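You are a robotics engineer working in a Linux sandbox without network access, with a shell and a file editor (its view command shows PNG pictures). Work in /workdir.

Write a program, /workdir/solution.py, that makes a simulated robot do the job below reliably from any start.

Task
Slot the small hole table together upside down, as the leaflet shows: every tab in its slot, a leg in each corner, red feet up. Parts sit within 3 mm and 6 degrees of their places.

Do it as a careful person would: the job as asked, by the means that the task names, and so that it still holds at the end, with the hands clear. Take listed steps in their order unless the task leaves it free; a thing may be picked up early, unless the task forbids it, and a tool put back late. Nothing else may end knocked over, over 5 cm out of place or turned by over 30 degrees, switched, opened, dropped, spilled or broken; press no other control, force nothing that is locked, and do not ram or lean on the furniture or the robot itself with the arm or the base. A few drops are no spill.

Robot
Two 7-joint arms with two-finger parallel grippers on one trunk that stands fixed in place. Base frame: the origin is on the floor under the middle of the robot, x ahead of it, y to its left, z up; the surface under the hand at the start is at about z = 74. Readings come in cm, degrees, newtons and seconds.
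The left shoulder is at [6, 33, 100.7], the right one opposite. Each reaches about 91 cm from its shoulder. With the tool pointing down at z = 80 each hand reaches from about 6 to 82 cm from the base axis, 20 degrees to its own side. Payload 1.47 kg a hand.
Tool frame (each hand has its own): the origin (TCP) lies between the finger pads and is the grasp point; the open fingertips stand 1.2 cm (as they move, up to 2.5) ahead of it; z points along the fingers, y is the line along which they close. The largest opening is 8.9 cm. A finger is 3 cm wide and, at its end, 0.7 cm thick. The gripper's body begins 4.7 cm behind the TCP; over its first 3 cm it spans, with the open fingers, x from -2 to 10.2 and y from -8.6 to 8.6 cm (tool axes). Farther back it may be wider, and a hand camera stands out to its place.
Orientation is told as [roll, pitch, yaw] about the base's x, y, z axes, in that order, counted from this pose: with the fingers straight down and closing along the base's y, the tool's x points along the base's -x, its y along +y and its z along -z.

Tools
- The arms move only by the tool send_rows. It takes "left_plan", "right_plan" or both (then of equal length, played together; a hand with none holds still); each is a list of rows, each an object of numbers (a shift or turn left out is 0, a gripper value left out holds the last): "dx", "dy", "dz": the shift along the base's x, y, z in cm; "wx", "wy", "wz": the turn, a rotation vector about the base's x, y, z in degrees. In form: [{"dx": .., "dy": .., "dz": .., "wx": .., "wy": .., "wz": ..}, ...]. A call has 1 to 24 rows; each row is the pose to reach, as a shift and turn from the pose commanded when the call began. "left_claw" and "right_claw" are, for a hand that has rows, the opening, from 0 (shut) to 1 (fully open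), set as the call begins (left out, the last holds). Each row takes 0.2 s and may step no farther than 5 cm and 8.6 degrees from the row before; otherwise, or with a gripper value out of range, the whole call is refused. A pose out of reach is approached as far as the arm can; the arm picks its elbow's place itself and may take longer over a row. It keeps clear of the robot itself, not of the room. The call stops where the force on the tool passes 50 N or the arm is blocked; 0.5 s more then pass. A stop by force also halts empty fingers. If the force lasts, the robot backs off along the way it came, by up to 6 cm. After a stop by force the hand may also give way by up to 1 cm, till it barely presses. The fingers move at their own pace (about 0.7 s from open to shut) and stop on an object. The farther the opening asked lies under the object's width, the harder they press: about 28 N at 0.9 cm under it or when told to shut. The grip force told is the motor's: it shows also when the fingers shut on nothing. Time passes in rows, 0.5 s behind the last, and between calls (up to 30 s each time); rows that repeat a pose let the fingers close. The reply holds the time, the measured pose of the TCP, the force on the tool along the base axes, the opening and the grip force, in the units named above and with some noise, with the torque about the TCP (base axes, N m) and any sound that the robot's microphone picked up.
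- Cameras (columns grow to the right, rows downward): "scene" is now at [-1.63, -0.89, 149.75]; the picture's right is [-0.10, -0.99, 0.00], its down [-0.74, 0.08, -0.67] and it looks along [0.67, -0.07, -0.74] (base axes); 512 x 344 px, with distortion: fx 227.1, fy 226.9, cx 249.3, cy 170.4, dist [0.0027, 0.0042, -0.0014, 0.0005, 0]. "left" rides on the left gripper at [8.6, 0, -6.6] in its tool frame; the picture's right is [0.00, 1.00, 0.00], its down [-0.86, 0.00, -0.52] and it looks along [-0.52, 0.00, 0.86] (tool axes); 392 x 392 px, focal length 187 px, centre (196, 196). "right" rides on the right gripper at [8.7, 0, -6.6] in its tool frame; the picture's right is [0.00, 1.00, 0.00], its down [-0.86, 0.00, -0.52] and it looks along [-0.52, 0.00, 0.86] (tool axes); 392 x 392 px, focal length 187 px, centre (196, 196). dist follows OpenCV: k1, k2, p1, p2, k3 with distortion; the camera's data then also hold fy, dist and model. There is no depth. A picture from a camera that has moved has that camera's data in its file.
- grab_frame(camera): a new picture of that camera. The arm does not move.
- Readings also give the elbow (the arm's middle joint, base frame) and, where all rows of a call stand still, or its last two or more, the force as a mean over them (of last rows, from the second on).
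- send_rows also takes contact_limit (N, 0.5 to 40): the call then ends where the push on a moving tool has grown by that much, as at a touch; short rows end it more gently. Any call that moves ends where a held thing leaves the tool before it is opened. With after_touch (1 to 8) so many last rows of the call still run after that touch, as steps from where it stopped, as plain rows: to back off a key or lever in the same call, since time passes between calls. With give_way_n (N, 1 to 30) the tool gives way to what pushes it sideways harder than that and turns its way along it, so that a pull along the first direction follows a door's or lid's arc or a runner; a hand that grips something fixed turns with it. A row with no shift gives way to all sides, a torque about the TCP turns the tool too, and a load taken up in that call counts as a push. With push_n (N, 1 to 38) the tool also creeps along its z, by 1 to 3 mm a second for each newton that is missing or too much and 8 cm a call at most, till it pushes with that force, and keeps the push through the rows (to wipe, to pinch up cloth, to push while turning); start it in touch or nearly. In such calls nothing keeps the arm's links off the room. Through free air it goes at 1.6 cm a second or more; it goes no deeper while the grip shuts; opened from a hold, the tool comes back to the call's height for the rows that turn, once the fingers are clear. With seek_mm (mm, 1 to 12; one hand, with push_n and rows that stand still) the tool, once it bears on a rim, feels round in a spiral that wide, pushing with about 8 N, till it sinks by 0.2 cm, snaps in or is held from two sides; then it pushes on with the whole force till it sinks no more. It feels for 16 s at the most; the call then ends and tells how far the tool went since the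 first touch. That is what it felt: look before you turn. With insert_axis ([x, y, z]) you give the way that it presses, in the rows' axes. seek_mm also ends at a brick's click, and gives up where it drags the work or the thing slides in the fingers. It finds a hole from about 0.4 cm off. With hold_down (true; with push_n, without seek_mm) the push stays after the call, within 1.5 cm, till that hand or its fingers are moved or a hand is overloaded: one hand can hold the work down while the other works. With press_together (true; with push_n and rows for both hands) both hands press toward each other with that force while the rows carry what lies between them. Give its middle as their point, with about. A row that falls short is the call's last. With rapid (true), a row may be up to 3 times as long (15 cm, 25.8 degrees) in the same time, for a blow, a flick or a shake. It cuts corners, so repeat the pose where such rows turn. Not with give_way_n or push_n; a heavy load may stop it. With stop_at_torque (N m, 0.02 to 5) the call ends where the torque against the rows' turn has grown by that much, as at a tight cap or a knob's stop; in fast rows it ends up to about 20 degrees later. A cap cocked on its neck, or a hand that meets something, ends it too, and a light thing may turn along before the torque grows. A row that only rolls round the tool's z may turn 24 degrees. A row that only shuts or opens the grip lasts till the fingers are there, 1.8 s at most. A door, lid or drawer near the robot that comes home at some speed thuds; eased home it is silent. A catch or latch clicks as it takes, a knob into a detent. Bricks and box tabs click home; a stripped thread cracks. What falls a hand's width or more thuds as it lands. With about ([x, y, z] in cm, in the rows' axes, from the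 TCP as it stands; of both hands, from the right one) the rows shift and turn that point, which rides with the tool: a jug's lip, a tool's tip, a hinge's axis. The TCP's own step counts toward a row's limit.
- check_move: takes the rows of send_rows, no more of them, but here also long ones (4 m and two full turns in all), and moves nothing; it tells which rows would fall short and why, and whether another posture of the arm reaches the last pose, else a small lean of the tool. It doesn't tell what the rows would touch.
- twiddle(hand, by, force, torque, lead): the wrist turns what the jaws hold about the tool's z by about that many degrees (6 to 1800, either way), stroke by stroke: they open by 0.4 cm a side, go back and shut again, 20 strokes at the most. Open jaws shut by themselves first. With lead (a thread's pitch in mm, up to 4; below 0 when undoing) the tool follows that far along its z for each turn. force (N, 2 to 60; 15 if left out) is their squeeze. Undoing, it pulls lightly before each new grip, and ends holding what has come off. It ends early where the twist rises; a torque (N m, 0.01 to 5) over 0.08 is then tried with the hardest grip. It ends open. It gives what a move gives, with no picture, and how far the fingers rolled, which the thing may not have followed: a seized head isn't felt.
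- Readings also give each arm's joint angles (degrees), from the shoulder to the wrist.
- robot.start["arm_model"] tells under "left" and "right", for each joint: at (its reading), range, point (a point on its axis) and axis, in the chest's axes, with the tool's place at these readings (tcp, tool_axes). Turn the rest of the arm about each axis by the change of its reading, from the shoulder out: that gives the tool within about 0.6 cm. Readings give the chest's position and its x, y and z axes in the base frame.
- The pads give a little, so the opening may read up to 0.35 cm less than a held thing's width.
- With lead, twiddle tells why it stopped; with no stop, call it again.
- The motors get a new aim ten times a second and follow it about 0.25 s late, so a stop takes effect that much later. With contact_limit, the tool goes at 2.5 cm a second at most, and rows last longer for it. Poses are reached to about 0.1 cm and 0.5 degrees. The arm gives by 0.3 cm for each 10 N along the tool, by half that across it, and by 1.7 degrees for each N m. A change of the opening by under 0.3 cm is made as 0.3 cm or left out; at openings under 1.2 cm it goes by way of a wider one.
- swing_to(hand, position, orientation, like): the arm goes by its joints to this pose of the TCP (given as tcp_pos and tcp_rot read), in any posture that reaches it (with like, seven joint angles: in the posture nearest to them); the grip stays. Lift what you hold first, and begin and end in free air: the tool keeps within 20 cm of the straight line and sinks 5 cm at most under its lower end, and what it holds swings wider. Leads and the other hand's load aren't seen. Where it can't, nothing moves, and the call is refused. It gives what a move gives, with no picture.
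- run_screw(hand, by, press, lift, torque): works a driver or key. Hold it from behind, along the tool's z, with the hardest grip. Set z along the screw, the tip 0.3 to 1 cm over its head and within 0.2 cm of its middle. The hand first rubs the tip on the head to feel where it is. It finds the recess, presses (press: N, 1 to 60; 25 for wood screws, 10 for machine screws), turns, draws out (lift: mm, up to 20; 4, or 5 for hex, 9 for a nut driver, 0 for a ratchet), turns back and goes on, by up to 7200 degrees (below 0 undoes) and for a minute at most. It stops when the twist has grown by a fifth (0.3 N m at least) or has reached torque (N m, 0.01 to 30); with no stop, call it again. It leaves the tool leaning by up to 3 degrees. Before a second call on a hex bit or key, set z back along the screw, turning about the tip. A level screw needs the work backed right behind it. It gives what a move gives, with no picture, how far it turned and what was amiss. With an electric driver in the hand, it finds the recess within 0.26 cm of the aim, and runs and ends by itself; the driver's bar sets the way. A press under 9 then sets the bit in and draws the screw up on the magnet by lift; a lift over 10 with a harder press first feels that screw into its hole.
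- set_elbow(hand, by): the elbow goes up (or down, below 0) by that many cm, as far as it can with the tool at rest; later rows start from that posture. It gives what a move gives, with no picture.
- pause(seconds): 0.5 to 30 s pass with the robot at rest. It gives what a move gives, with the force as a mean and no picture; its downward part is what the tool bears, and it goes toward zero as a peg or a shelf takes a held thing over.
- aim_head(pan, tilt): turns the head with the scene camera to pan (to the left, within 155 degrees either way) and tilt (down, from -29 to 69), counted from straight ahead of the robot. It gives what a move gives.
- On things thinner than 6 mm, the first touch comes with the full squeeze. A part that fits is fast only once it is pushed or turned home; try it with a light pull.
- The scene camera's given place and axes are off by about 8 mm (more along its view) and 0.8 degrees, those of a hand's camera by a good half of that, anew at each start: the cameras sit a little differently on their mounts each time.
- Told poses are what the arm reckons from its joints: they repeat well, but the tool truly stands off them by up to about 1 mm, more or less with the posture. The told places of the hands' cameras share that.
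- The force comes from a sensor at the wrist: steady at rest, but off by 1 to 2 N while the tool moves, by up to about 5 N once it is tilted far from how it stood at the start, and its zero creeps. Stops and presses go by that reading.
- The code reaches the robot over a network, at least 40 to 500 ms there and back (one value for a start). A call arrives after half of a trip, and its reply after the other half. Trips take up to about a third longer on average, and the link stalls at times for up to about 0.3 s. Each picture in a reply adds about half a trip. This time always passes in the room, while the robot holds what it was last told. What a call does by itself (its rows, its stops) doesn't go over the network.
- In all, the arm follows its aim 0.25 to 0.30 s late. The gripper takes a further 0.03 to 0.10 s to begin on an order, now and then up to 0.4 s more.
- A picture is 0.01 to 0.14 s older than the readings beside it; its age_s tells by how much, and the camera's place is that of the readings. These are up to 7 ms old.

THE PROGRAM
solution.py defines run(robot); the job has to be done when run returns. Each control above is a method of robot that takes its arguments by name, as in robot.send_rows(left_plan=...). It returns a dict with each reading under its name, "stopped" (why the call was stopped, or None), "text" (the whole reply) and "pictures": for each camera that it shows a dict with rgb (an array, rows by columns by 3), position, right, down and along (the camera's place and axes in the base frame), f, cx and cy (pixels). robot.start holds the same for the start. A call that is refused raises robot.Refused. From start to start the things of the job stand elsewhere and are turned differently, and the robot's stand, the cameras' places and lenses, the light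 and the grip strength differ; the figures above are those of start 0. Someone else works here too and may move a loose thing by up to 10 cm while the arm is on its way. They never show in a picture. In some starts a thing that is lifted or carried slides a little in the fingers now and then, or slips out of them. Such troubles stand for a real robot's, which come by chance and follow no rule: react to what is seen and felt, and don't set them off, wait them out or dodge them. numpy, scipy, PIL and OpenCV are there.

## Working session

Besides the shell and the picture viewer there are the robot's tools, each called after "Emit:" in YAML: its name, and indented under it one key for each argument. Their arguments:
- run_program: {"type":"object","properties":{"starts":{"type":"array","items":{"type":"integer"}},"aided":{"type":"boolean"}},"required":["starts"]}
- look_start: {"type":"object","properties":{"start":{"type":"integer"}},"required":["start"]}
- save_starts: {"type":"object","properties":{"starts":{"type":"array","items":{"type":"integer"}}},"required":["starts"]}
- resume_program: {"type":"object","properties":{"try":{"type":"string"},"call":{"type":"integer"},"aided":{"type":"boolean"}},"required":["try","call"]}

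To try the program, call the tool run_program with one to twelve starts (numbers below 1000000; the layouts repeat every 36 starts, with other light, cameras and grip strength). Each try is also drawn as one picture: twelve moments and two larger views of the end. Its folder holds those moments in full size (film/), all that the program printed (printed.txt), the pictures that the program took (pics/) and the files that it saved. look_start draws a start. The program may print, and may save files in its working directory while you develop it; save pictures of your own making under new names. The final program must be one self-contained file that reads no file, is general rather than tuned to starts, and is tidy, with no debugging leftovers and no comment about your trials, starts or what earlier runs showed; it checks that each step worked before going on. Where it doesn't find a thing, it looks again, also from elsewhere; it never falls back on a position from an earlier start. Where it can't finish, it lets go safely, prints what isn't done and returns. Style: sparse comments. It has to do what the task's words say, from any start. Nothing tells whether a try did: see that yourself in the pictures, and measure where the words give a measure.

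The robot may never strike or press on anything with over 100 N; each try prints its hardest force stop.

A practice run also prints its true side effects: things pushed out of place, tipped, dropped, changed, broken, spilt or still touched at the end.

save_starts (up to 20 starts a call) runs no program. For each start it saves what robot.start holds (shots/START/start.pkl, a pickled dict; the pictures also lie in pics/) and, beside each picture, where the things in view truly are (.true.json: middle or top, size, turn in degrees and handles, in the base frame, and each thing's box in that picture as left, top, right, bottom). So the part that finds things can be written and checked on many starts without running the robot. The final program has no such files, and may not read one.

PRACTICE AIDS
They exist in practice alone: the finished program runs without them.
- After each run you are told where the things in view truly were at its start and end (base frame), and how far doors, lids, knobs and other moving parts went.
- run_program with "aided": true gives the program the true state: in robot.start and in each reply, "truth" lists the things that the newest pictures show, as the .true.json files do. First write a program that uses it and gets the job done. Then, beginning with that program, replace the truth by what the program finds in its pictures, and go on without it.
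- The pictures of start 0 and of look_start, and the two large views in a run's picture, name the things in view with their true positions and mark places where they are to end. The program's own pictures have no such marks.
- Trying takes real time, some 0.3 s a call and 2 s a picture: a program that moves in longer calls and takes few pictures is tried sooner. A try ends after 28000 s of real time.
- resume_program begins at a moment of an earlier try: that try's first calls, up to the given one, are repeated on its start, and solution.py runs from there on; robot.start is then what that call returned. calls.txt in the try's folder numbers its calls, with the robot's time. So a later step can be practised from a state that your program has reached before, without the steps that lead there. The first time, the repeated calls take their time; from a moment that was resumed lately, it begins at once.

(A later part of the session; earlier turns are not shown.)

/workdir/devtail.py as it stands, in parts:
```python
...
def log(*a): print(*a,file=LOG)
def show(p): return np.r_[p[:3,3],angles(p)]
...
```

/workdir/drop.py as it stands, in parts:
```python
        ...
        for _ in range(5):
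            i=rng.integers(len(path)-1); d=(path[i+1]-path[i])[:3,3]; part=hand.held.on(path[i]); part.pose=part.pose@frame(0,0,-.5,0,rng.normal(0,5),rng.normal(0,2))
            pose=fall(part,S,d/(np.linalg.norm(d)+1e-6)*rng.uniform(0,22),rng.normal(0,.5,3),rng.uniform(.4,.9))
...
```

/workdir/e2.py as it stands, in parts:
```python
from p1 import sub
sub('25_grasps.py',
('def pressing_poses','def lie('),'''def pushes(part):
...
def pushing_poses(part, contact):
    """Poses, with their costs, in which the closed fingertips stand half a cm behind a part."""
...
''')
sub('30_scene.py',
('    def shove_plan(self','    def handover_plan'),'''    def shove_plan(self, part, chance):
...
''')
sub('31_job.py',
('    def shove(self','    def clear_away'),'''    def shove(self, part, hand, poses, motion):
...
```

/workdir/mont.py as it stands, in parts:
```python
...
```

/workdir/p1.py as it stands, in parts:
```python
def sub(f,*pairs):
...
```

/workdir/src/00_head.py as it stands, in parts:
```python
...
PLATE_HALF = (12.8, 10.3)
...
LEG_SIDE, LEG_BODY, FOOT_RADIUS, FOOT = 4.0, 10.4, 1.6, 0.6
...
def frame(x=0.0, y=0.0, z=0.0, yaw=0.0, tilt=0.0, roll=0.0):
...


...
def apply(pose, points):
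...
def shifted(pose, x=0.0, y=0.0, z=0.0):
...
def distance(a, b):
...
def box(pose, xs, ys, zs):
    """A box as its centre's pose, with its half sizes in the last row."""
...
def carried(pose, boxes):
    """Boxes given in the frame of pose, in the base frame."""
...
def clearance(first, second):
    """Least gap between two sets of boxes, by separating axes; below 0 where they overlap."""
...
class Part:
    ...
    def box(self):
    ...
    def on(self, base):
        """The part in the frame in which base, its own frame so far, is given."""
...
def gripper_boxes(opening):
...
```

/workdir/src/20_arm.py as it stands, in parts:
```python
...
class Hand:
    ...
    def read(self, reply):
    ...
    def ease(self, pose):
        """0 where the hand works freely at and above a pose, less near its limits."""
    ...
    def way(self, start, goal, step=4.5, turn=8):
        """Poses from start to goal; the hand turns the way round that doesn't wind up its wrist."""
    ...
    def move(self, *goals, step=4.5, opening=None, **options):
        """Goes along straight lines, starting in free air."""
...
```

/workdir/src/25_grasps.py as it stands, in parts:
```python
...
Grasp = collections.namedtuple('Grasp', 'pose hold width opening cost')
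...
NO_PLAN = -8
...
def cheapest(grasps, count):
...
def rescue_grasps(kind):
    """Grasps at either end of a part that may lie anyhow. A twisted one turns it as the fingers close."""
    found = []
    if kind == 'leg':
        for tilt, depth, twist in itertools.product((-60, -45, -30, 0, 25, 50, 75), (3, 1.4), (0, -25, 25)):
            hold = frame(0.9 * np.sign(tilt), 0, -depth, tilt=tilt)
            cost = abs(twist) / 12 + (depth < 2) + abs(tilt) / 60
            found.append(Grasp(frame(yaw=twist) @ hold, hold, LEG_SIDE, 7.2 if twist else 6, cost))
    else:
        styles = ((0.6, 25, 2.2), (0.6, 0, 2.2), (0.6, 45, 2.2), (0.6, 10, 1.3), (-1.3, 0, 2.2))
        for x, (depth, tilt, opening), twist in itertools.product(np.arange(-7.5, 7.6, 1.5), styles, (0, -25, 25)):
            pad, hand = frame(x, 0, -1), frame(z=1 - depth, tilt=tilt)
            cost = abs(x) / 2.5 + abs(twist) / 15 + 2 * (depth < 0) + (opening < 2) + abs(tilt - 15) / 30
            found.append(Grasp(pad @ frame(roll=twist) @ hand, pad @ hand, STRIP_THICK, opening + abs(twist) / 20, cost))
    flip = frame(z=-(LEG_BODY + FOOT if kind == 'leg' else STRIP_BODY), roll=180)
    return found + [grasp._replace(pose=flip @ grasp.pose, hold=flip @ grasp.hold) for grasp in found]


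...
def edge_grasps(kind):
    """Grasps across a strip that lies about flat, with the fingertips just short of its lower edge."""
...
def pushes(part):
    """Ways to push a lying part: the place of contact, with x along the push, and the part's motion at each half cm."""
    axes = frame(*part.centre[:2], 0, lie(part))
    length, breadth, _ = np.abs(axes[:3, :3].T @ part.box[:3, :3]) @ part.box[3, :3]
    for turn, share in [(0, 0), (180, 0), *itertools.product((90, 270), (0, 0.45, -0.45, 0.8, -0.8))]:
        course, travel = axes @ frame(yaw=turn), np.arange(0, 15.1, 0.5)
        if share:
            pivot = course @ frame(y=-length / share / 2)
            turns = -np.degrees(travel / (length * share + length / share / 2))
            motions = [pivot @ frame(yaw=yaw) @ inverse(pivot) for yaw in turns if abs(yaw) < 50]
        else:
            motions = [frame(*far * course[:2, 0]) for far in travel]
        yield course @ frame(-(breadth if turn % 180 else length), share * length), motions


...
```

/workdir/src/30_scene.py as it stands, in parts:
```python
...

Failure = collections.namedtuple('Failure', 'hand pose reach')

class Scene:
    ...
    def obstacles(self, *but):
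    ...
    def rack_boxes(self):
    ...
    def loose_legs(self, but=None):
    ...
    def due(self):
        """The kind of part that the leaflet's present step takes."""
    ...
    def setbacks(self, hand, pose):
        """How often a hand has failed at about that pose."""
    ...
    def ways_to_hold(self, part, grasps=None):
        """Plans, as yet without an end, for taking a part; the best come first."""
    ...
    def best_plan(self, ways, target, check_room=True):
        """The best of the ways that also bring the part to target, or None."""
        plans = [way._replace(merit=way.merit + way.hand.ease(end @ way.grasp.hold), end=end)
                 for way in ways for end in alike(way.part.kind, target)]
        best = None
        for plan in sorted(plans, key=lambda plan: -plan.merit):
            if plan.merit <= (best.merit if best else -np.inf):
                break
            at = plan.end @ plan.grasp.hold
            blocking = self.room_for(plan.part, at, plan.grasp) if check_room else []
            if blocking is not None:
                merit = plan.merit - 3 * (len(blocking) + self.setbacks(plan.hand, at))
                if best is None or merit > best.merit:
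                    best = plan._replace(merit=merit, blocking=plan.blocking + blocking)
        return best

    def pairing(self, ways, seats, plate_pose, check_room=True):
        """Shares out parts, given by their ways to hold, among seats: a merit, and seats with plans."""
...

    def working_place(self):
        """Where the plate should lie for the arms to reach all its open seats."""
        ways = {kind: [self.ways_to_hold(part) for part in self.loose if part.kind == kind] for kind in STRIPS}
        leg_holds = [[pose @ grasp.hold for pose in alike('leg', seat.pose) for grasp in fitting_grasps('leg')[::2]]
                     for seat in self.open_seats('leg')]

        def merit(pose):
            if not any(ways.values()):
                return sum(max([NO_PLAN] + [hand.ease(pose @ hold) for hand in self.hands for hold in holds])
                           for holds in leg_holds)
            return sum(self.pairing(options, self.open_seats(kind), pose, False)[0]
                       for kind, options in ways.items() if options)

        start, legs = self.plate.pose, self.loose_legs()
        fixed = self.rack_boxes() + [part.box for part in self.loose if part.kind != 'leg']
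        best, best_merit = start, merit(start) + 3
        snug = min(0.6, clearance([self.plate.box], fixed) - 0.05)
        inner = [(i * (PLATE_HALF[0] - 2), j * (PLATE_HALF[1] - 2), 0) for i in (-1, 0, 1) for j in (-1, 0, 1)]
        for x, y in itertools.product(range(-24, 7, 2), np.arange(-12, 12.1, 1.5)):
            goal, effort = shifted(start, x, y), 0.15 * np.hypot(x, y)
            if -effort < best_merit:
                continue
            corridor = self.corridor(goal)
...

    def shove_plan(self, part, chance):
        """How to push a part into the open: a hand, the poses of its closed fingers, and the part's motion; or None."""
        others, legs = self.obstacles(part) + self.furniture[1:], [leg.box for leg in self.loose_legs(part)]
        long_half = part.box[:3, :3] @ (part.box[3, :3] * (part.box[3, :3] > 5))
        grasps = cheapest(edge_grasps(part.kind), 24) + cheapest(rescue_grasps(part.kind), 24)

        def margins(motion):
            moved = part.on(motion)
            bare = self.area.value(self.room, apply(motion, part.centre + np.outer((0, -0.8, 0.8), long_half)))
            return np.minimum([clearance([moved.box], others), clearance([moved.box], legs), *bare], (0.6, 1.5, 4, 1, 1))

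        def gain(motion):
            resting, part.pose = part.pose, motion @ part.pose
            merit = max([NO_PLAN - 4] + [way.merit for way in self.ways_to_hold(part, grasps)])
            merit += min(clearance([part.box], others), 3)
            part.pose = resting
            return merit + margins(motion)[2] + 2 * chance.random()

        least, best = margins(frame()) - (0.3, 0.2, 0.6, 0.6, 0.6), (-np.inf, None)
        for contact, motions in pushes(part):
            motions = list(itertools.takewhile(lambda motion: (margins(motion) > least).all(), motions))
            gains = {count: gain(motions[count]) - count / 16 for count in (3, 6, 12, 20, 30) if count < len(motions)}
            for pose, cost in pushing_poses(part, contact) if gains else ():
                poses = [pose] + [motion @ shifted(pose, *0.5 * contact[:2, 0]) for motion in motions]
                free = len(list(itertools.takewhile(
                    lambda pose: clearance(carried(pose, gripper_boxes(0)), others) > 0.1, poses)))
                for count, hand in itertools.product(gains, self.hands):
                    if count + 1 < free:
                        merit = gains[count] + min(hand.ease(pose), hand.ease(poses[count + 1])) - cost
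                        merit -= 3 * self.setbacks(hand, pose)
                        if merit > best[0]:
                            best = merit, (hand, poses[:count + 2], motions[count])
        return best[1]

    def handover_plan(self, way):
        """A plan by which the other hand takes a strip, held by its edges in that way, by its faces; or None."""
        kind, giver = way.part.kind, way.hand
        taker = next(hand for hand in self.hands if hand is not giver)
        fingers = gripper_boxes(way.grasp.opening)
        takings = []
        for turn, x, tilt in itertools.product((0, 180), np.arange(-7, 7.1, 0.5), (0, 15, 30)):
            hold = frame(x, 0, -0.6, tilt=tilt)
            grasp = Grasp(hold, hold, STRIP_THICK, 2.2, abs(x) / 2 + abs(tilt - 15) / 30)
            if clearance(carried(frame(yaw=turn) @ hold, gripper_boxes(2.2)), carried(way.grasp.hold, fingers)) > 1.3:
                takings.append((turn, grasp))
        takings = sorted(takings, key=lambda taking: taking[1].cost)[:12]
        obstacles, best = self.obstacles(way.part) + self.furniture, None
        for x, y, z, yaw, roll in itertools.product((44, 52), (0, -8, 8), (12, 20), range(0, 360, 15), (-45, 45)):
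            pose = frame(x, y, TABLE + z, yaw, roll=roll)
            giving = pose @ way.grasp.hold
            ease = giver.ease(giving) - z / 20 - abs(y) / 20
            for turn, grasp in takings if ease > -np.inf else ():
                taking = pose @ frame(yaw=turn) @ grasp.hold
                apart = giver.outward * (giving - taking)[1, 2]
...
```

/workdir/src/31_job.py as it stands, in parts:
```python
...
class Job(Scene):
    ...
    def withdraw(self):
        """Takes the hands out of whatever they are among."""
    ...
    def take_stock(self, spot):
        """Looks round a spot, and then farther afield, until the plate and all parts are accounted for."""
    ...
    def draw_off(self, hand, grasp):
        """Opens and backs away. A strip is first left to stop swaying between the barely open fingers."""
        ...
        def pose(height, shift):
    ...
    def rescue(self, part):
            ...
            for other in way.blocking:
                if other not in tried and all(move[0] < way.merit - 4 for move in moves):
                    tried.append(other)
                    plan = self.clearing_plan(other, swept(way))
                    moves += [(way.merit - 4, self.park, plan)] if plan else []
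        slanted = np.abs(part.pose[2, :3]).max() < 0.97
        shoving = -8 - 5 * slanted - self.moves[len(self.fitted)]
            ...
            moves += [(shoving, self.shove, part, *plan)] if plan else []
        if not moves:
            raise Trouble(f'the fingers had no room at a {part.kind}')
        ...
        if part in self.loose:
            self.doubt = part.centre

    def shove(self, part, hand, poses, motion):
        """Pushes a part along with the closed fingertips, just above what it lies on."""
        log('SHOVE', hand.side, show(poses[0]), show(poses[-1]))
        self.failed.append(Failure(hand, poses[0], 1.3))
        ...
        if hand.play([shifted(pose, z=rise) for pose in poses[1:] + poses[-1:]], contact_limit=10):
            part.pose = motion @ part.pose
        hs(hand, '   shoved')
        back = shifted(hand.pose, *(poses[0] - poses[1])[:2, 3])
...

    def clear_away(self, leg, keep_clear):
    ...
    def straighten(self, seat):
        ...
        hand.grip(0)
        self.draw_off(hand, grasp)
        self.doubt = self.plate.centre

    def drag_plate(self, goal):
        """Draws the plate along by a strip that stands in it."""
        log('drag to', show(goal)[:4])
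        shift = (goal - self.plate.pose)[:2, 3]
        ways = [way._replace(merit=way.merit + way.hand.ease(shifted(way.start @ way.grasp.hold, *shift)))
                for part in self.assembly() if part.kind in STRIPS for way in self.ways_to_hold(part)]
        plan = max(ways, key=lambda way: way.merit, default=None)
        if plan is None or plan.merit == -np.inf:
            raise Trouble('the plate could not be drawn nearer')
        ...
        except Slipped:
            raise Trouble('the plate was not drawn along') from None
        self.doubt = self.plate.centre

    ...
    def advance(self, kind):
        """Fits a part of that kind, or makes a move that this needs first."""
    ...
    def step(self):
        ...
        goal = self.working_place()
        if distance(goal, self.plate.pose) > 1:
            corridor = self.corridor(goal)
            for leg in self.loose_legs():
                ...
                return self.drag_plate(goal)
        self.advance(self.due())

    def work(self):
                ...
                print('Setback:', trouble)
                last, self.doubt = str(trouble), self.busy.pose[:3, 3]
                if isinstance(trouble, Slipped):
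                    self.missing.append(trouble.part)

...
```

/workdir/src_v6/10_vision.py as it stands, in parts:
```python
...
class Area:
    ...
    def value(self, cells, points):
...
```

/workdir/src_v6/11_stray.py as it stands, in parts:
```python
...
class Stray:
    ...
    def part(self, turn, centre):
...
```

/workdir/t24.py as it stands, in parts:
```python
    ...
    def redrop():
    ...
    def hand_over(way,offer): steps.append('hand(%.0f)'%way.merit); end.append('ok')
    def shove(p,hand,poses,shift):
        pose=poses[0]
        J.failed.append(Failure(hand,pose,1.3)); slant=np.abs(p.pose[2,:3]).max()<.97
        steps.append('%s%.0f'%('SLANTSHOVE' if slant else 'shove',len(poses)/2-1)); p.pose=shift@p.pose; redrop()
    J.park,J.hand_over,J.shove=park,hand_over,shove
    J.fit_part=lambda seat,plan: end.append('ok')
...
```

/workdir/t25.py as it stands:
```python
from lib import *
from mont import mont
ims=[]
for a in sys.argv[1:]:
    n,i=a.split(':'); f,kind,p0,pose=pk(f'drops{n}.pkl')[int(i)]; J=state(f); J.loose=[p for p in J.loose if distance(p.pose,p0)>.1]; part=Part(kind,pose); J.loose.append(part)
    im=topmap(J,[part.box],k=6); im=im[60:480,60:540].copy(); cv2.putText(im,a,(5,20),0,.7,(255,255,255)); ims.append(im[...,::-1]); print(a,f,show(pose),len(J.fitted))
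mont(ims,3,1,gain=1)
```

View /workdir/v/a.png

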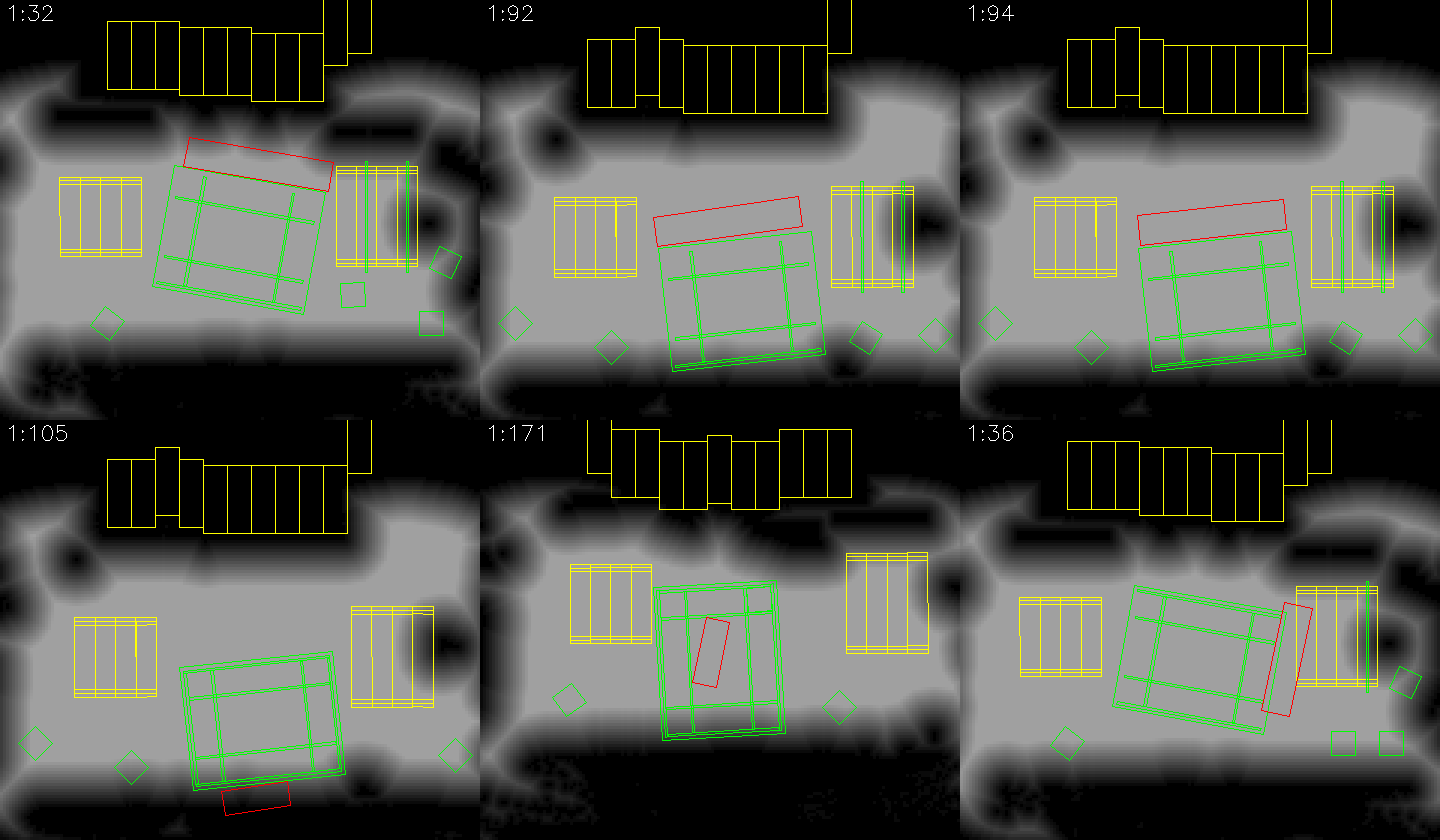

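```bash
cd /workdir && cat > e3.py <<'EOF'
from p1 import sub
sub('25_grasps.py',
"(0, 0.45, -0.45, 0.8, -0.8))]","(0, 0.5, -0.5, 0.95, -0.95))]",
'''            pivot = course @ frame(y=-length / share / 2)
            turns = -np.degrees(travel / (length * share + length / share / 2))
''','''            pivot = course @ frame(-breadth, -np.sign(share) * length)
            turns = -np.degrees(travel / (length * (share + np.sign(share))))
''',
'''        for tilt, depth, twist in itertools.product((-60, -45, -30, 0, 25, 50, 75), (3, 1.4), (0, -25, 25)):
            hold = frame(0.9 * np.sign(tilt), 0, -depth, tilt=tilt)
            cost = abs(twist) / 12 + (depth < 2) + abs(tilt) / 60
            found.append(Grasp(frame(yaw=twist) @ hold, hold, LEG_SIDE, 7.2 if twist else 6, cost))
''','''        styles = ((0, 6), (0, 4.8), (-25, 7.2), (25, 7.2))
        for tilt, depth, (twist, opening) in itertools.product((-60, -45, -30, 0, 25, 50, 75), (3, 1.4), styles):
            hold = frame(0.9 * np.sign(tilt), 0, -depth, tilt=tilt)
            cost = abs(twist) / 12 + (depth < 2) + 1.5 * (opening < 5) + abs(tilt) / 60
            found.append(Grasp(frame(yaw=twist) @ hold, hold, LEG_SIDE, opening, cost))
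''')
sub('30_scene.py',
'''    def working_place(self):''','''    def drawing_effort(self, goal):
        """What it takes to draw the plate to a goal; infinite where it can't go."""
        corridor, legs = self.corridor(goal), self.loose_legs()
        fixed = self.rack_boxes() + [part.box for part in self.loose if part not in legs]
        inner = [(i * (PLATE_HALF[0] - 2), j * (PLATE_HALF[1] - 2), 0) for i in (-1, 0, 1) for j in (-1, 0, 1)]
        if (min(self.area.value(self.room, apply(step, inner)).min() for step in corridor) < 1
                or clearance(corridor, fixed) < min(0.6, clearance([self.plate.box], fixed) - 0.05)):
            return np.inf
        return 0.15 * distance(goal, self.plate.pose) + sum(clearance(corridor, [leg.box]) < 2 for leg in legs)

    def place_away_from(self, part):
        """Where to draw the plate so that it leaves room at a part beside it, or None."""
        goals = [shifted(self.plate.pose, *far * frame(yaw=turn)[:2, 0]) for far in (3, 5) for turn in range(0, 360, 30)]
        goals = [goal for goal in goals if clearance([Part('plate', goal).box], [part.box]) > 2.2]
        goal = min(goals, key=self.drawing_effort, default=None)
        return goal if goals and self.drawing_effort(goal) < np.inf else None

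    def working_place(self):''',
('        start, legs = self.plate.pose, self.loose_legs()\n        fixed','        return best\n\n    def free_spots'),'''        best, best_merit = self.plate.pose, merit(self.plate.pose) + 3
        for x, y in itertools.product(range(-24, 7, 2), np.arange(-12, 12.1, 1.5)):
            goal = shifted(self.plate.pose, x, y)
            effort = self.drawing_effort(goal) if best_merit < 0 else np.inf
            if -effort > best_merit and merit(goal) - effort > best_merit:
                best, best_merit = goal, merit(goal) - effort
''')
sub('31_job.py',
('        slanted = np.abs','        if not moves:'),'''        resort = -8 - self.moves[len(self.fitted)] / 2
        if all(move[0] < resort for move in moves):
            plan = self.shove_plan(part, self.chance)
            moves += [(resort, self.shove, part, *plan)] if plan else []
            beside = self.fitted and clearance([part.box], [self.plate.box]) < 1.5
            goal = self.place_away_from(part) if beside else None
            moves += [] if goal is None else [(resort + self.chance.normal(), self.drag_plate, goal)]
''',
'''        log('drag to', show(goal)[:4])
''','''        log('drag to', show(goal)[:4])
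        corridor = self.corridor(goal)
        for leg in self.loose_legs():
            if clearance(corridor, [leg.box]) < 2:
                return self.clear_away(leg, corridor)
''',
('        if distance(goal, self.plate.pose) > 1:\n            corridor','        self.advance(self.due())'),'''        if self.fitted and distance(goal, self.plate.pose) > 1:
            return self.drag_plate(goal)
''')
EOF
python3 e3.py; git diff --no-index --stat src_v6 src | tail -1; grep -n "def step" -A22 src/31_job.py
```

```text
674:    def step(self):
675-        if self.doubt is not None or self.missing:
676-            self.withdraw()
677-            self.take_stock(self.missing[0].centre if self.missing else self.doubt)
678-            self.doubt = None
679-        checkpoint(self)
680-        if self.holder():
681-            return self.unload()
682-        for part in self.loose:
683-            if self.astray(part):
684-                return self.rescue(part)
685-        if self.crooked:
686-            return self.straighten(self.crooked[0])
687-        if self.due() is None:
688-            return self.check_work()
689-        goal = self.working_place()
690-        if self.fitted and distance(goal, self.plate.pose) > 1:
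691-            return self.drag_plate(goal)
692-        self.advance(self.due())
693-
694-    def work(self):
695-        last = 'no move brought it further'
696-        while not self.done:bash: git: command not found
```

```bash
cd /workdir && cat > e4.py <<'EOF'
from p1 import sub
sub('31_job.py',
"        self.doubt = None\n        self.done","        self.doubts = []\n        self.done",
'''        if self.doubt is not None or self.missing:
            self.withdraw()
            self.take_stock(self.missing[0].centre if self.missing else self.doubt)
            self.doubt = None
''','''        while self.missing or self.doubts:
            spot = self.missing[0].centre if self.missing else self.doubts[0]
            self.withdraw()
            self.take_stock(spot)
            self.doubts = [other for other in self.doubts if np.linalg.norm((other - spot)[:2]) > 10]
''',
'''        goal = self.working_place()
        if self.fitted and distance''','''        goal = self.working_place() if self.fitted else self.plate.pose
        if distance''',
"            self.doubt = part.centre\n","            self.doubts.append(part.centre)\n",
"        self.draw_off(hand, grasp)\n        self.doubt = self.plate.centre","        self.draw_off(hand, grasp)\n        self.doubts.append(self.plate.centre)",
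"from None\n        self.doubt = self.plate.centre","from None\n        self.doubts.append(self.plate.centre)",
"                last, self.doubt = str(trouble), self.busy.pose[:3, 3]\n","                last = str(trouble)\n                self.doubts.append(self.busy.pose[:3, 3])\n")
EOF
python3 e4.py; grep -n "doubt\b" src/*.py
python3 - <<'EOF'
s=open('/workdir/t24.py').read()
s=s.replace("    J.park,J.hand_over","    def drag(goal): steps.append('DRAG'); J.plate=Part('plate',goal); redrop()\n    J.drag_plate=drag\n    J.park,J.hand_over")
open('/workdir/t24.py','w').write(s)
s=open('/workdir/drop.py').read()
s=s.replace("i=rng.integers(len(path)-1);","i=min(len(path)-2,int(rng.exponential(22))) if int(sys.argv[1])>2 else rng.integers(len(path)-1);")
open('/workdir/drop.py','w').write(s)
EOF
(nohup python3 drop.py 3 035_start1009 035_start1012 035_start1014 035_start1017 035_start1018 035_start1027 > /tmp/drop3.txt 2>&1 &)
python3 t24.py 1 32 36 37 68 92 94 105 117 119 121 132 134 171 210 222 236 237 248 257 2>&1 | cut -c1-200;  python3 t24.py 2 > /tmp/t24_2.txt; awk '{print $2}' /tmp/t24_2.txt | sort | uniq -c; grep -E "STUCK|LONG|overlap|hove|HOVE|DRAG" /tmp/t24_2.txt | cut -c1-200
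```

```text
32 ok long apron [73.  1. 74. 80. -0. 90.] DRAG hand(-4) 1s
36 ok short apron [ 59.  -8.  76. 168.   0.  72.] SLANTSHOVE2 hand(0) 2s
37 ok short apron [ 55. -13.  76. 165.  -3. -69.] SLANTSHOVE2 hand(-3) 2s
68 ok long rib [81. 12. 75. 92.  0. 90.] shove10 hand(-2) 2s
92 ok long apron [77. 11. 74. 98.  0. 90.] DRAG hand(-4) 1s
94 ok long apron [77. 10. 74. 96. -0. 90.] shove3 DRAG hand(-5) 2s
105 ok leg [ 48.  15.  76. 109. -90. 170.] DRAG stand(-1) 1s
117 ok leg [ 62.  -5.  77. 168.  27.  86.] DRAG stand(-2) 1s
119 ok leg [  69.  -20.   76. -174.    0.  -90.] shove2 stand(-0) 2s
121 ok leg [  67.   24.   77. -104.  -55.  -90.] SLANTSHOVE10 stand(-1) 1s
132 ok long rib [  53.   17.   75.  178.    0. -110.] SLANTSHOVE6 room:longapron(-2) hand(-1) 2s
134 ok long rib [ 51.   8.  75. 180.  -0. -90.] shove3 hand(0) 2s
171 STUCK leg [ 54.  10.  77.  57. -90. 111.] T:the fingers had no room at a leg 0s
210 ok cross rib [ 66.  -6.  75. 180.  -0.  75.] SLANTSHOVE10 hand(-0) 2s
222 ok long apron [ 47.   6.  74.  94.   0. -90.] DRAG hand(0) 2s
236 ok short apron [  64.  -11.   74. -171.    0.  -96.] shove10 room:leg(0) hand(-0) 2s
237 ok short apron [ 63. -12.  74. 180.  -0. -96.] shove10 hand(-3) 1s
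248 ok leg [82. 14. 76. 29. 90. 85.] shove2 lay(-1) stand(-1) 3s
257 ok leg [ 80. -15.  76.  55. -90.  57.] shove6 stand(-2) 1s
      8 STUCK
    336 ok
      1 overlap
15 STUCK cross rib [  66.   -8.   74. -178.    0.  117.] SLANTSHOVE3 SLANTSHOVE3 shove2 T:the fingers had no room at a cross rib 5s
19 STUCK cross rib [  67.   -6.   75. -177.    0.   83.] shove2 shove2 T:the fingers had no room at a cross rib 1s
26 STUCK cross rib [  67.   -6.   75. -179.   -0.   83.] shove2 T:the fingers had no room at a cross rib 1s
48 ok short apron [  66.   18.   75. -176.    0.  180.] DRAG lay(-3) hand(0) 5s
78 ok cross rib [  62.  -24.   80. -178.    0.  -52.] SLANTSHOVE2 SLANTSHOVE3 stand(-4) 4s
81 ok long apron [  61.   18.   74. -178.    0.   90.] DRAG hand(0) 1s
85 STUCK long apron [  62.   12.   79. -178.    0.  -27.] DRAG shove3 shove3 T:the fingers had no room at a long apron 5s
95 ok short apron [ 64. -10.  75. 172.   5. 125.] DRAG hand(-2) 2s
96 STUCK short apron [80.  2. 74. 86.  0. 96.] shove2 DRAG shove2 shove2 shove2 shove2 T:the fingers had no room at a short apron 4s
98 STUCK short apron [80.  2. 74. 86.  1. 96.] DRAG shove2 shove2 shove2 shove2 shove2 T:the fingers had no room at a short apron 4s
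99 ok short apron [ 63.  -9.  75. 175.   1. 115.] DRAG hand(-2) 2s
103 STUCK leg [ 81.  -1.  76. -74. -90.  89.] T:the fingers had no room at a leg 0s
109 ok leg [ 69. -11.  76.  85.  -0.  90.] shove2 DRAG shove6 room:leg(0) lay(-1) stand(-1) 5s
116 ok leg [ 65.  -5.  80.  69. -55. 110.] SLANTSHOVE2 lay(-3) stand(-0) 3s
135 ok cross rib [ 60.  -8.  75. 170.  -0.  82.] shove2 SLANTSHOVE2 SLANTSHOVE2 SLANTSHOVE2 DRAG room:leg(0) hand(-3) 6s
144 ok long apron [ 43.   7.  74.  80.  -0. -90.] shove2 shove2 DRAG hand(-0) 3s
155 ok short apron [ 55. -13.  76. 172.   1. -64.] DRAG hand(-1) 2s
166 STUCK leg [  57.    9.   77. -140.  -90.   50.] shove2 T:the fingers had no room at a leg 1s
169 ok leg [  62.    6.   77.  171.   59. -167.] SLANTSHOVE2 SLANTSHOVE3 lay(-1) stand(-1) 7s
172 ok long rib [  62.   29.   76. -180.    0.   90.] shove2 shove3 shove2 shove2 room:longapron(-2) room:longapron(-2) hand(-0) 12s
182 overlap long rib [ 64.  21.  77. 178. -11. -89.] 0s
192 ok cross rib [ 63. -11.  75. 175.   4. 141.] DRAG hand(-3) 3s
239 ok long apron [ 68.  13.  77. 121. -16. 144.] SLANTSHOVE15 hand(-3) 4s
268 ok leg [  59.  -11.   77. -101.    2.  -89.] shove10 lay(-2) stand(-1) 3s
288 ok leg [ 41.  -4.  76.  44.  -0. -90.] shove6 stand(-3) 1s
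289 ok leg [ 53.  -4.  80. -79.  68. 114.] SLANTSHOVE2 SLANTSHOVE2 lay(-2) stand(-1) 3s
302 ok leg [  57.  -25.   76.   88.   90. -175.] shove2 stand(-2) 1s
303 ok leg [ 77.  -7.  76. -70.   9. -90.] shove2 DRAG shove3 lay(-1) stand(-1) 4s
304 ok leg [ 69. -13.  76. -91.  -9. -90.] shove2 shove2 DRAG stand(-3) 4s
322 ok leg [ 58.   6.  77. 165. -55. 137.] SLANTSHOVE2 lay(-1) stand(-1) 4s
327 ok long apron [  75.    3.   74. -108.   -0.  -90.] DRAG hand(-4) 1s
342 ok leg [  75.   -7.   76.  -59.  -10. -104.] SLANTSHOVE2 SLANTSHOVE3 lay(-1) stand(-1) 4s
```

```bash
cd /workdir && python3 t25.py 2:15 2:19 2:85 2:96 2:103 2:172; sleep 200; wc -l /tmp/drop3.txt
```

```text
2:15 runs/025_start62/state0140.pkl [  66.32   -8.15   74.18 -178.05    0.    117.35] 2
2:19 runs/025_start62/state0140.pkl [  67.38   -5.71   74.82 -177.36    0.11   83.11] 2
2:85 runs/025_start75/state0428.pkl [  62.25   11.79   78.55 -177.71    0.    -26.78] 5
2:96 runs/025_start75/state0516.pkl [79.77  2.18 74.25 85.88  0.35 95.97] 7
2:103 runs/025_start75/state0554.pkl [ 81.04  -1.19  76.   -73.62 -90.    88.95] 8
2:172 runs/025_start84/state0047.pkl [  61.59   28.73   76.5  -179.91    0.     90.  ] 0
420 /tmp/drop3.txt
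```

View /workdir/v/a.png

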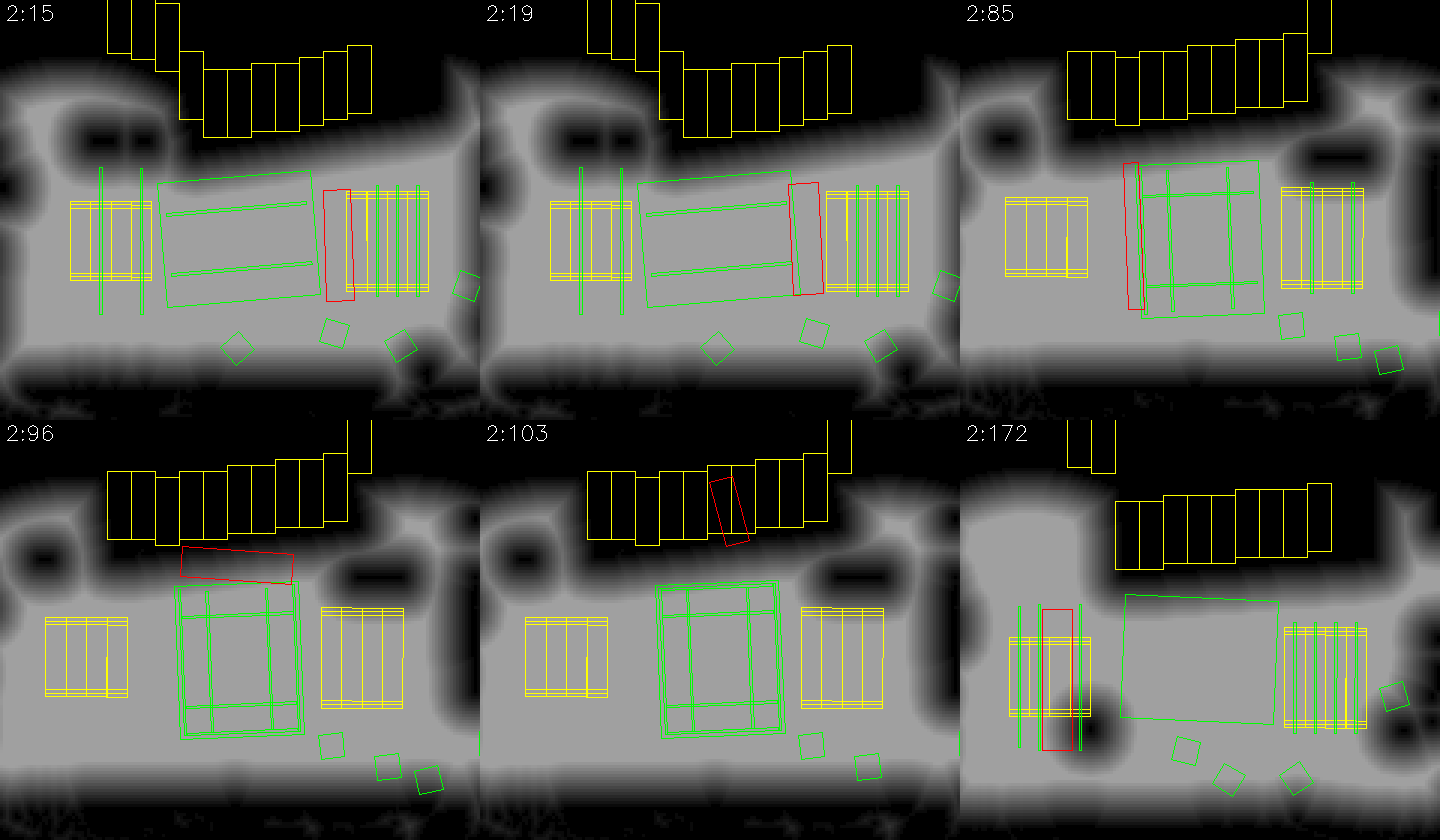

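```bash
cd /workdir && cat > e5.py <<'EOF'
from p1 import sub
sub('30_scene.py',
('    def shove_plan(self','    def handover_plan'),'''    def shove_plan(self, part, chance):
        """The best push that brings a part into the open, or None."""
        legs, fingers = self.loose_legs(part), gripper_boxes(0)
        others = self.obstacles(part, *legs) + self.furniture[1:]
        long_half = part.box[:3, :3] @ (part.box[3, :3] * (part.box[3, :3] > 5))
        grasps = cheapest(edge_grasps(part.kind), 24) + cheapest(rescue_grasps(part.kind), 24)

        def margins(motion):
            bare = self.area.value(self.room, apply(motion, part.centre + np.outer((0, -0.8, 0.8), long_half)))
            return np.minimum([clearance([part.on(motion).box], others), *bare], (0.6, 4, 1, 1))

        def gain(motion):
            resting, part.pose = part.pose, motion @ part.pose
            merit = max([NO_PLAN - 4] + [way.merit for way in self.ways_to_hold(part, grasps)])
            merit += min(clearance([part.box], others), 3)
            part.pose = resting
            return merit + margins(motion)[1] + 2 * chance.random()

        least, shoves = margins(frame()) - (0.3, 0.6, 0.6, 0.6), []
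        for contact, motions in pushes(part):
            motions = list(itertools.takewhile(lambda motion: (margins(motion) > least).all(), motions))
            gains = {count: gain(motions[count]) - count / 16 for count in (3, 6, 12, 20, 30) if count < len(motions)}
            for pose, cost in pushing_poses(part, contact) if gains else ():
                poses = [pose] + [motion @ shifted(pose, *0.5 * contact[:2, 0]) for motion in motions]
                for count in gains:
                    path = np.vstack([carried(pose, fingers) for pose in poses[:count + 2:2]])
                    if clearance(path, others) < 0.1:
                        break
                    path = np.vstack([path, [part.on(motion).box for motion in motions[1:count + 1]]])
                    blocking = [leg for leg in legs if clearance(path, [leg.box]) < 0.6]
                    for hand in self.hands:
                        merit = gains[count] + min(hand.ease(pose), hand.ease(poses[count + 1])) - cost
                        merit -= 2 * len(blocking) + 3 * self.setbacks(hand, pose)
                        shoves.append(Shove(merit, part, hand, poses[:count + 2], motions[count], path, blocking))
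        return max((shove for shove in shoves if shove.merit > -np.inf), key=lambda shove: shove.merit, default=None)

''',
"Failure = coll","Shove = collections.namedtuple('Shove', 'merit part hand poses motion path blocking')\nFailure = coll")
sub('31_job.py',
"moves += [(resort, self.shove, part, *plan)] if plan else []","moves += [(resort, self.shove, plan)] if plan else []",
"all(move[0] < way.merit - 4 for","all(move[0] < way.merit - 2 for",
"[(way.merit - 4, self.park, plan)]","[(way.merit - 2, self.park, plan)]",
"resort = -8 - self","resort = -9 - self",
'''    def shove(self, part, hand, poses, motion):
        """Pushes a part along with the closed fingertips, just above what it lies on."""
''','''    def shove(self, plan):
        """Pushes a part along with the closed fingertips, just above what it lies on."""
        part, hand, poses = plan.part, plan.hand, plan.poses
        if plan.blocking:
            return self.clear_away(plan.blocking[0], plan.path)
''',
"part.pose = motion @ part.pose\n        hs","part.pose = plan.motion @ part.pose\n        hs")
s=open('/workdir/t24.py').read()
s=s.replace("    def shove(p,hand,poses,shift):\n        pose=poses[0]","    def shove(plan):\n        p,hand,poses,shift=plan.part,plan.hand,plan.poses,plan.motion; pose=poses[0]\n        if plan.blocking: return J.clear_away(plan.blocking[0],plan.path)")
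open('/workdir/t24.py','w').write(s)
EOF
python3 e5.py; (python3 t24.py 2 15 19 26 85 96 98 109 135 144 166 172 303 304 > /tmp/t24_2b.txt 2>&1 &) ; python3 t24.py 3 > /tmp/t24_3.txt; cut -c1-200 /tmp/t24_2b.txt; awk '{print $2}' /tmp/t24_3.txt | sort | uniq -c; grep -E "STUCK|LONG|overlap|hove|HOVE|DRAG" /tmp/t24_3.txt | cut -c1-170
```

```text
15 ok cross rib [  66.   -8.   74. -178.    0.  117.] room:leg(0) SLANTSHOVE10 room:leg(0) hand(-1) 3s
19 ok cross rib [  67.   -6.   75. -177.    0.   83.] room:leg(0) shove10 hand(-0) 2s
26 ok cross rib [  67.   -6.   75. -179.   -0.   83.] room:leg(0) shove10 hand(-0) 2s
85 STUCK long apron [  62.   12.   79. -178.    0.  -27.] DRAG shove3 shove3 T:the fingers had no room at a long apron 5s
96 STUCK short apron [80.  2. 74. 86.  0. 96.] shove2 DRAG shove2 shove2 shove2 shove2 T:the fingers had no room at a short apron 4s
98 STUCK short apron [80.  2. 74. 86.  1. 96.] DRAG shove2 shove2 shove2 shove2 shove2 T:the fingers had no room at a short apron 4s
109 ok leg [ 69. -11.  76.  85.  -0.  90.] DRAG room:leg(0) shove15 lay(-1) stand(-1) 4s
135 ok cross rib [ 60.  -8.  75. 170.  -0.  82.] shove2 shove2 room:leg(0) SLANTSHOVE2 room:leg(0) DRAG hand(-2) 7s
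144 ok long apron [ 43.   7.  74.  80.  -0. -90.] room:leg(0) shove15 hand(-2) 3s
166 STUCK leg [  57.    9.   77. -140.  -90.   50.] shove2 T:the fingers had no room at a leg 1s
172 ok long rib [  62.   29.   76. -180.    0.   90.] room:longapron(-2) room:longapron(-2) hand(0) 3s
303 ok leg [ 77.  -7.  76. -70.   9. -90.] shove2 DRAG shove3 lay(-1) stand(-1) 4s
304 ok leg [ 69. -13.  76. -91.  -9. -90.] shove2 shove2 DRAG stand(-3) 3s
      1 LONG
      3 STUCK
    409 ok
      7 overlap
18 ok cross rib [  62.  -22.   80. -179.    0.  -51.] room:shortapron(0) SLANTSHOVE3 room:shortapron(-2) hand(-0) 6s
29 LONG long apron [ 79.  -3.  74. -96.   0. -90.] DRAG shove2 shove2 shove2 shove2 shove2 shove2 shove2 5s
33 overlap short apron [  62.  -19.   78. -178.  -10.   89.] 0s
90 overlap cross rib [ 72. -20.  78. 179. -10. -90.] 0s
124 ok leg [ 71. -23.  76.  87.   0.  90.] shove6 stand(-2) 1s
158 overlap cross rib [  62.  -28.   78. -176.   10.  -88.] 0s
170 ok short apron [ 63. -16.  74. 178.  -0.  90.] room:leg(0) shove15 room:leg(0) hand(-0) 3s
181 ok leg [ 66. -23.  76. 126.  90.  33.] shove15 stand(-0) 2s
182 ok leg [ 51. -39.  76. 101.  -0. -90.] shove6 stand(-0) 1s
192 ok leg [ 65. -22.  76. 174. -90.  -7.] shove15 lay(-1) stand(-0) 2s
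215 overlap long rib [ 71.  38.  77. 180.  11. -90.] 0s
225 ok long rib [ 68.  24.  75. 133.  -0. 144.] SLANTSHOVE3 SLANTSHOVE15 hand(-4) 11s
231 overlap cross rib [  72.   -8.   78. -176.   10.  -89.] 0s
256 ok short apron [  68.    3.   74. -171.   -0.  117.] SLANTSHOVE2 room:leg(0) hand(-4) 3s
273 STUCK leg [ 56.  22.  80. 179.  39.  90.] SLANTSHOVE2 T:the fingers had no room at a leg 0s
276 STUCK leg [  99.  -27.   76.  -91.  -90. -136.] T:the fingers had no room at a leg 1s
310 overlap cross rib [ 67. -18.  78. 177. -10. -89.] 0s
333 ok short apron [  64.   -7.   74. -179.   -0.  117.] room:leg(0) SLANTSHOVE15 hand(0) 3s
337 ok leg [64. -9. 76. 65. 90. 64.] shove10 lay(-1) room:leg(0) stand(-1) 7s
349 ok leg [ 62.  -9.  76. 101.  81.  90.] shove6 lay(-1) stand(-1) 6s
358 overlap long rib [  71.   33.   78. -178.   10.  -90.] 0s
366 STUCK long rib [  71.   31.   76.  179.   -4. -158.] room:longapron(0) room:leg(-1) room:leg(-1) T:the fingers had no room at a long rib 6s
377 ok cross rib [  69.   -0.   76. -177.   -9.   96.] DRAG room:shortapron(0) hand(-3) 5s
```

```bash
cd /workdir && ls && wc -l src/*.py && cat build.sh && cat devtail.py && cat rs.sh
```

```text
__pycache__
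b2.sh
brief.sh
build.sh
c1.txt
c2.txt
dev2.py
devlib.py
devtail.py
drop.py
drop1.txt
drop2.txt
drops1.pkl
drops2.pkl
drops3.pkl
e1.py
e2.py
e3.py
e4.py
e5.py
e6.py
exp1.py
lg.sh
lib.py
mont.py
p1.py
pic.sh
pics
rs.sh
runs
shots
solution.py
src
src_v3
src_v4
src_v5
src_v6
start0
t1.py
t10.py
t11.py
t12.py
t13.py
t14.py
t15.py
t16.py
t17.py
t18.py
t19.py
t2.py
t20.py
t21.py
t22.py
t23.py
t24.py
t25.py
t3.py
t4.py
t5.py
t6.py
t7.py
t8.py
t9.py
tab.py
up.py
v
vt.py
x_drag.py
x_shove.py
   271 src/00_head.py
   379 src/10_vision.py
   151 src/11_stray.py
   186 src/20_arm.py
   131 src/25_grasps.py
   293 src/30_scene.py
   738 src/31_job.py
  2149 total
#!/bin/bash
# usage: build.sh [tail files]
cd /workdir; cat src/[0-3]*.py "$@" > solution.py; python3 -m py_compile solution.py && wc -l solution.py

# ---- dev helpers
import pickle
np.set_printoptions(precision=2,suppress=True,linewidth=200)
LOG=open('log.txt','a',buffering=1)
def log(*a): print(*a,file=LOG)
def show(p): return np.r_[p[:3,3],angles(p)]
def keep(name,o): pickle.dump(o,open(name+'.pkl','wb'))
def hs(h,tag=''): log(tag,show(h.pose),'F',h.force,'T',h.torque,'w',h.width,(h.stopped or '')[:110])
def slim(v): return dict(v.__dict__,rgb=v.rgb.astype(np.uint8),mount=v.mount.copy(),directions=None)
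STASH=[0]
def stash(job,hand,view):
    STASH[0]+=1
    keep('look%03d'%STASH[0],dict(view=slim(view),plate=job.plate.pose,fitted=[SEATS.index(s) for s in job.fitted],loose=[(p.kind,p.pose) for p in job.loose],held=hand.held and (hand.held.kind,hand.held.pose),hand=hand.pose))
import copy
RESUME=None
STOP=99
def patch(job): pass
class Counted:
    def __init__(s,r,n=0): s.r,s.n,s.start,s.Refused=r,n,r.start,r.Refused
    def __getattr__(s,k):
        f=getattr(s.r,k)
        def g(**a):
            s.n+=1; s.hook(k,a); return f(**a)
        return g
    def hook(s,k,a): pass
def bare(p): return p and (p.kind,p.pose.copy())
def checkpoint(j):
    n=j.robot.n; log('== call',n)
    keep('state%04d'%n,dict(n=n,start={k:j.robot.start[k] for k in j.robot.start if k!='pictures'},plate=bare(j.plate),fitted=[SEATS.index(s) for s in j.fitted],crooked=[SEATS.index(s) for s in j.crooked],walls=j.walls,loose=[bare(p) for p in j.loose],slots=[bare(p) for p in j.slots],missing=[bare(p) for p in j.missing],furniture=j.furniture,
        area=j.area.__dict__,room=j.room,hands=[dict({k:v for k,v in h.__dict__.items() if k not in('robot','move','play')},held=bare(h.held),grasp=h.grasp and tuple(h.grasp)) for h in j.hands]))
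def restore(robot,f):
    d=pickle.load(open(f,'rb')); robot.start=d['start']; robot.n=d['n']; j=Job(robot)
    j.plate=Part(*d['plate']); j.fitted=[SEATS[i] if isinstance(i,int) else min(SEATS,key=lambda s:distance(s.pose,i[1])) for i in d['fitted']]; j.crooked=[SEATS[i] for i in d.get('crooked',[])]; j.walls=d.get('walls',[]); j.furniture=d['furniture']
    j.loose,j.slots,j.missing=([Part(*p) for p in d[k]] for k in ('loose','slots','missing'))
    j.area=Area.__new__(Area); j.area.__dict__=d['area']; j.room=d['room']
    for h,v in zip(j.hands,d['hands']): h.__dict__.update(v); h.held=h.held and Part(*h.held); h.grasp=h.grasp and Grasp(*h.grasp)
    return j
def make_job(robot):
    robot=Counted(robot)
    job=restore(robot,RESUME) if RESUME else Job(robot)
    patch(job)
    seen=collections.Counter(); step=job.step
    def guarded():
        if len(job.fitted)>=STOP: raise DeadEnd('dev: stop')
        try: step()
        except (Trouble,robot.Refused) as t:
            k=(str(t),len(job.fitted)); seen[k]+=1
            if seen[k]>4 and not isinstance(t,Slipped): raise DeadEnd('dev: repeated '+str(t))
            raise
    job.step=guarded
    return job
#!/bin/bash
# rs.sh run call [extra python] : build with a resume state
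cd /workdir; printf "RESUME='/workdir/runs/%s/state%04d.pkl'\n%s\n" $1 $2 "$3" > /tmp/tail.py; ./build.sh devtail.py /tmp/tail.py
```

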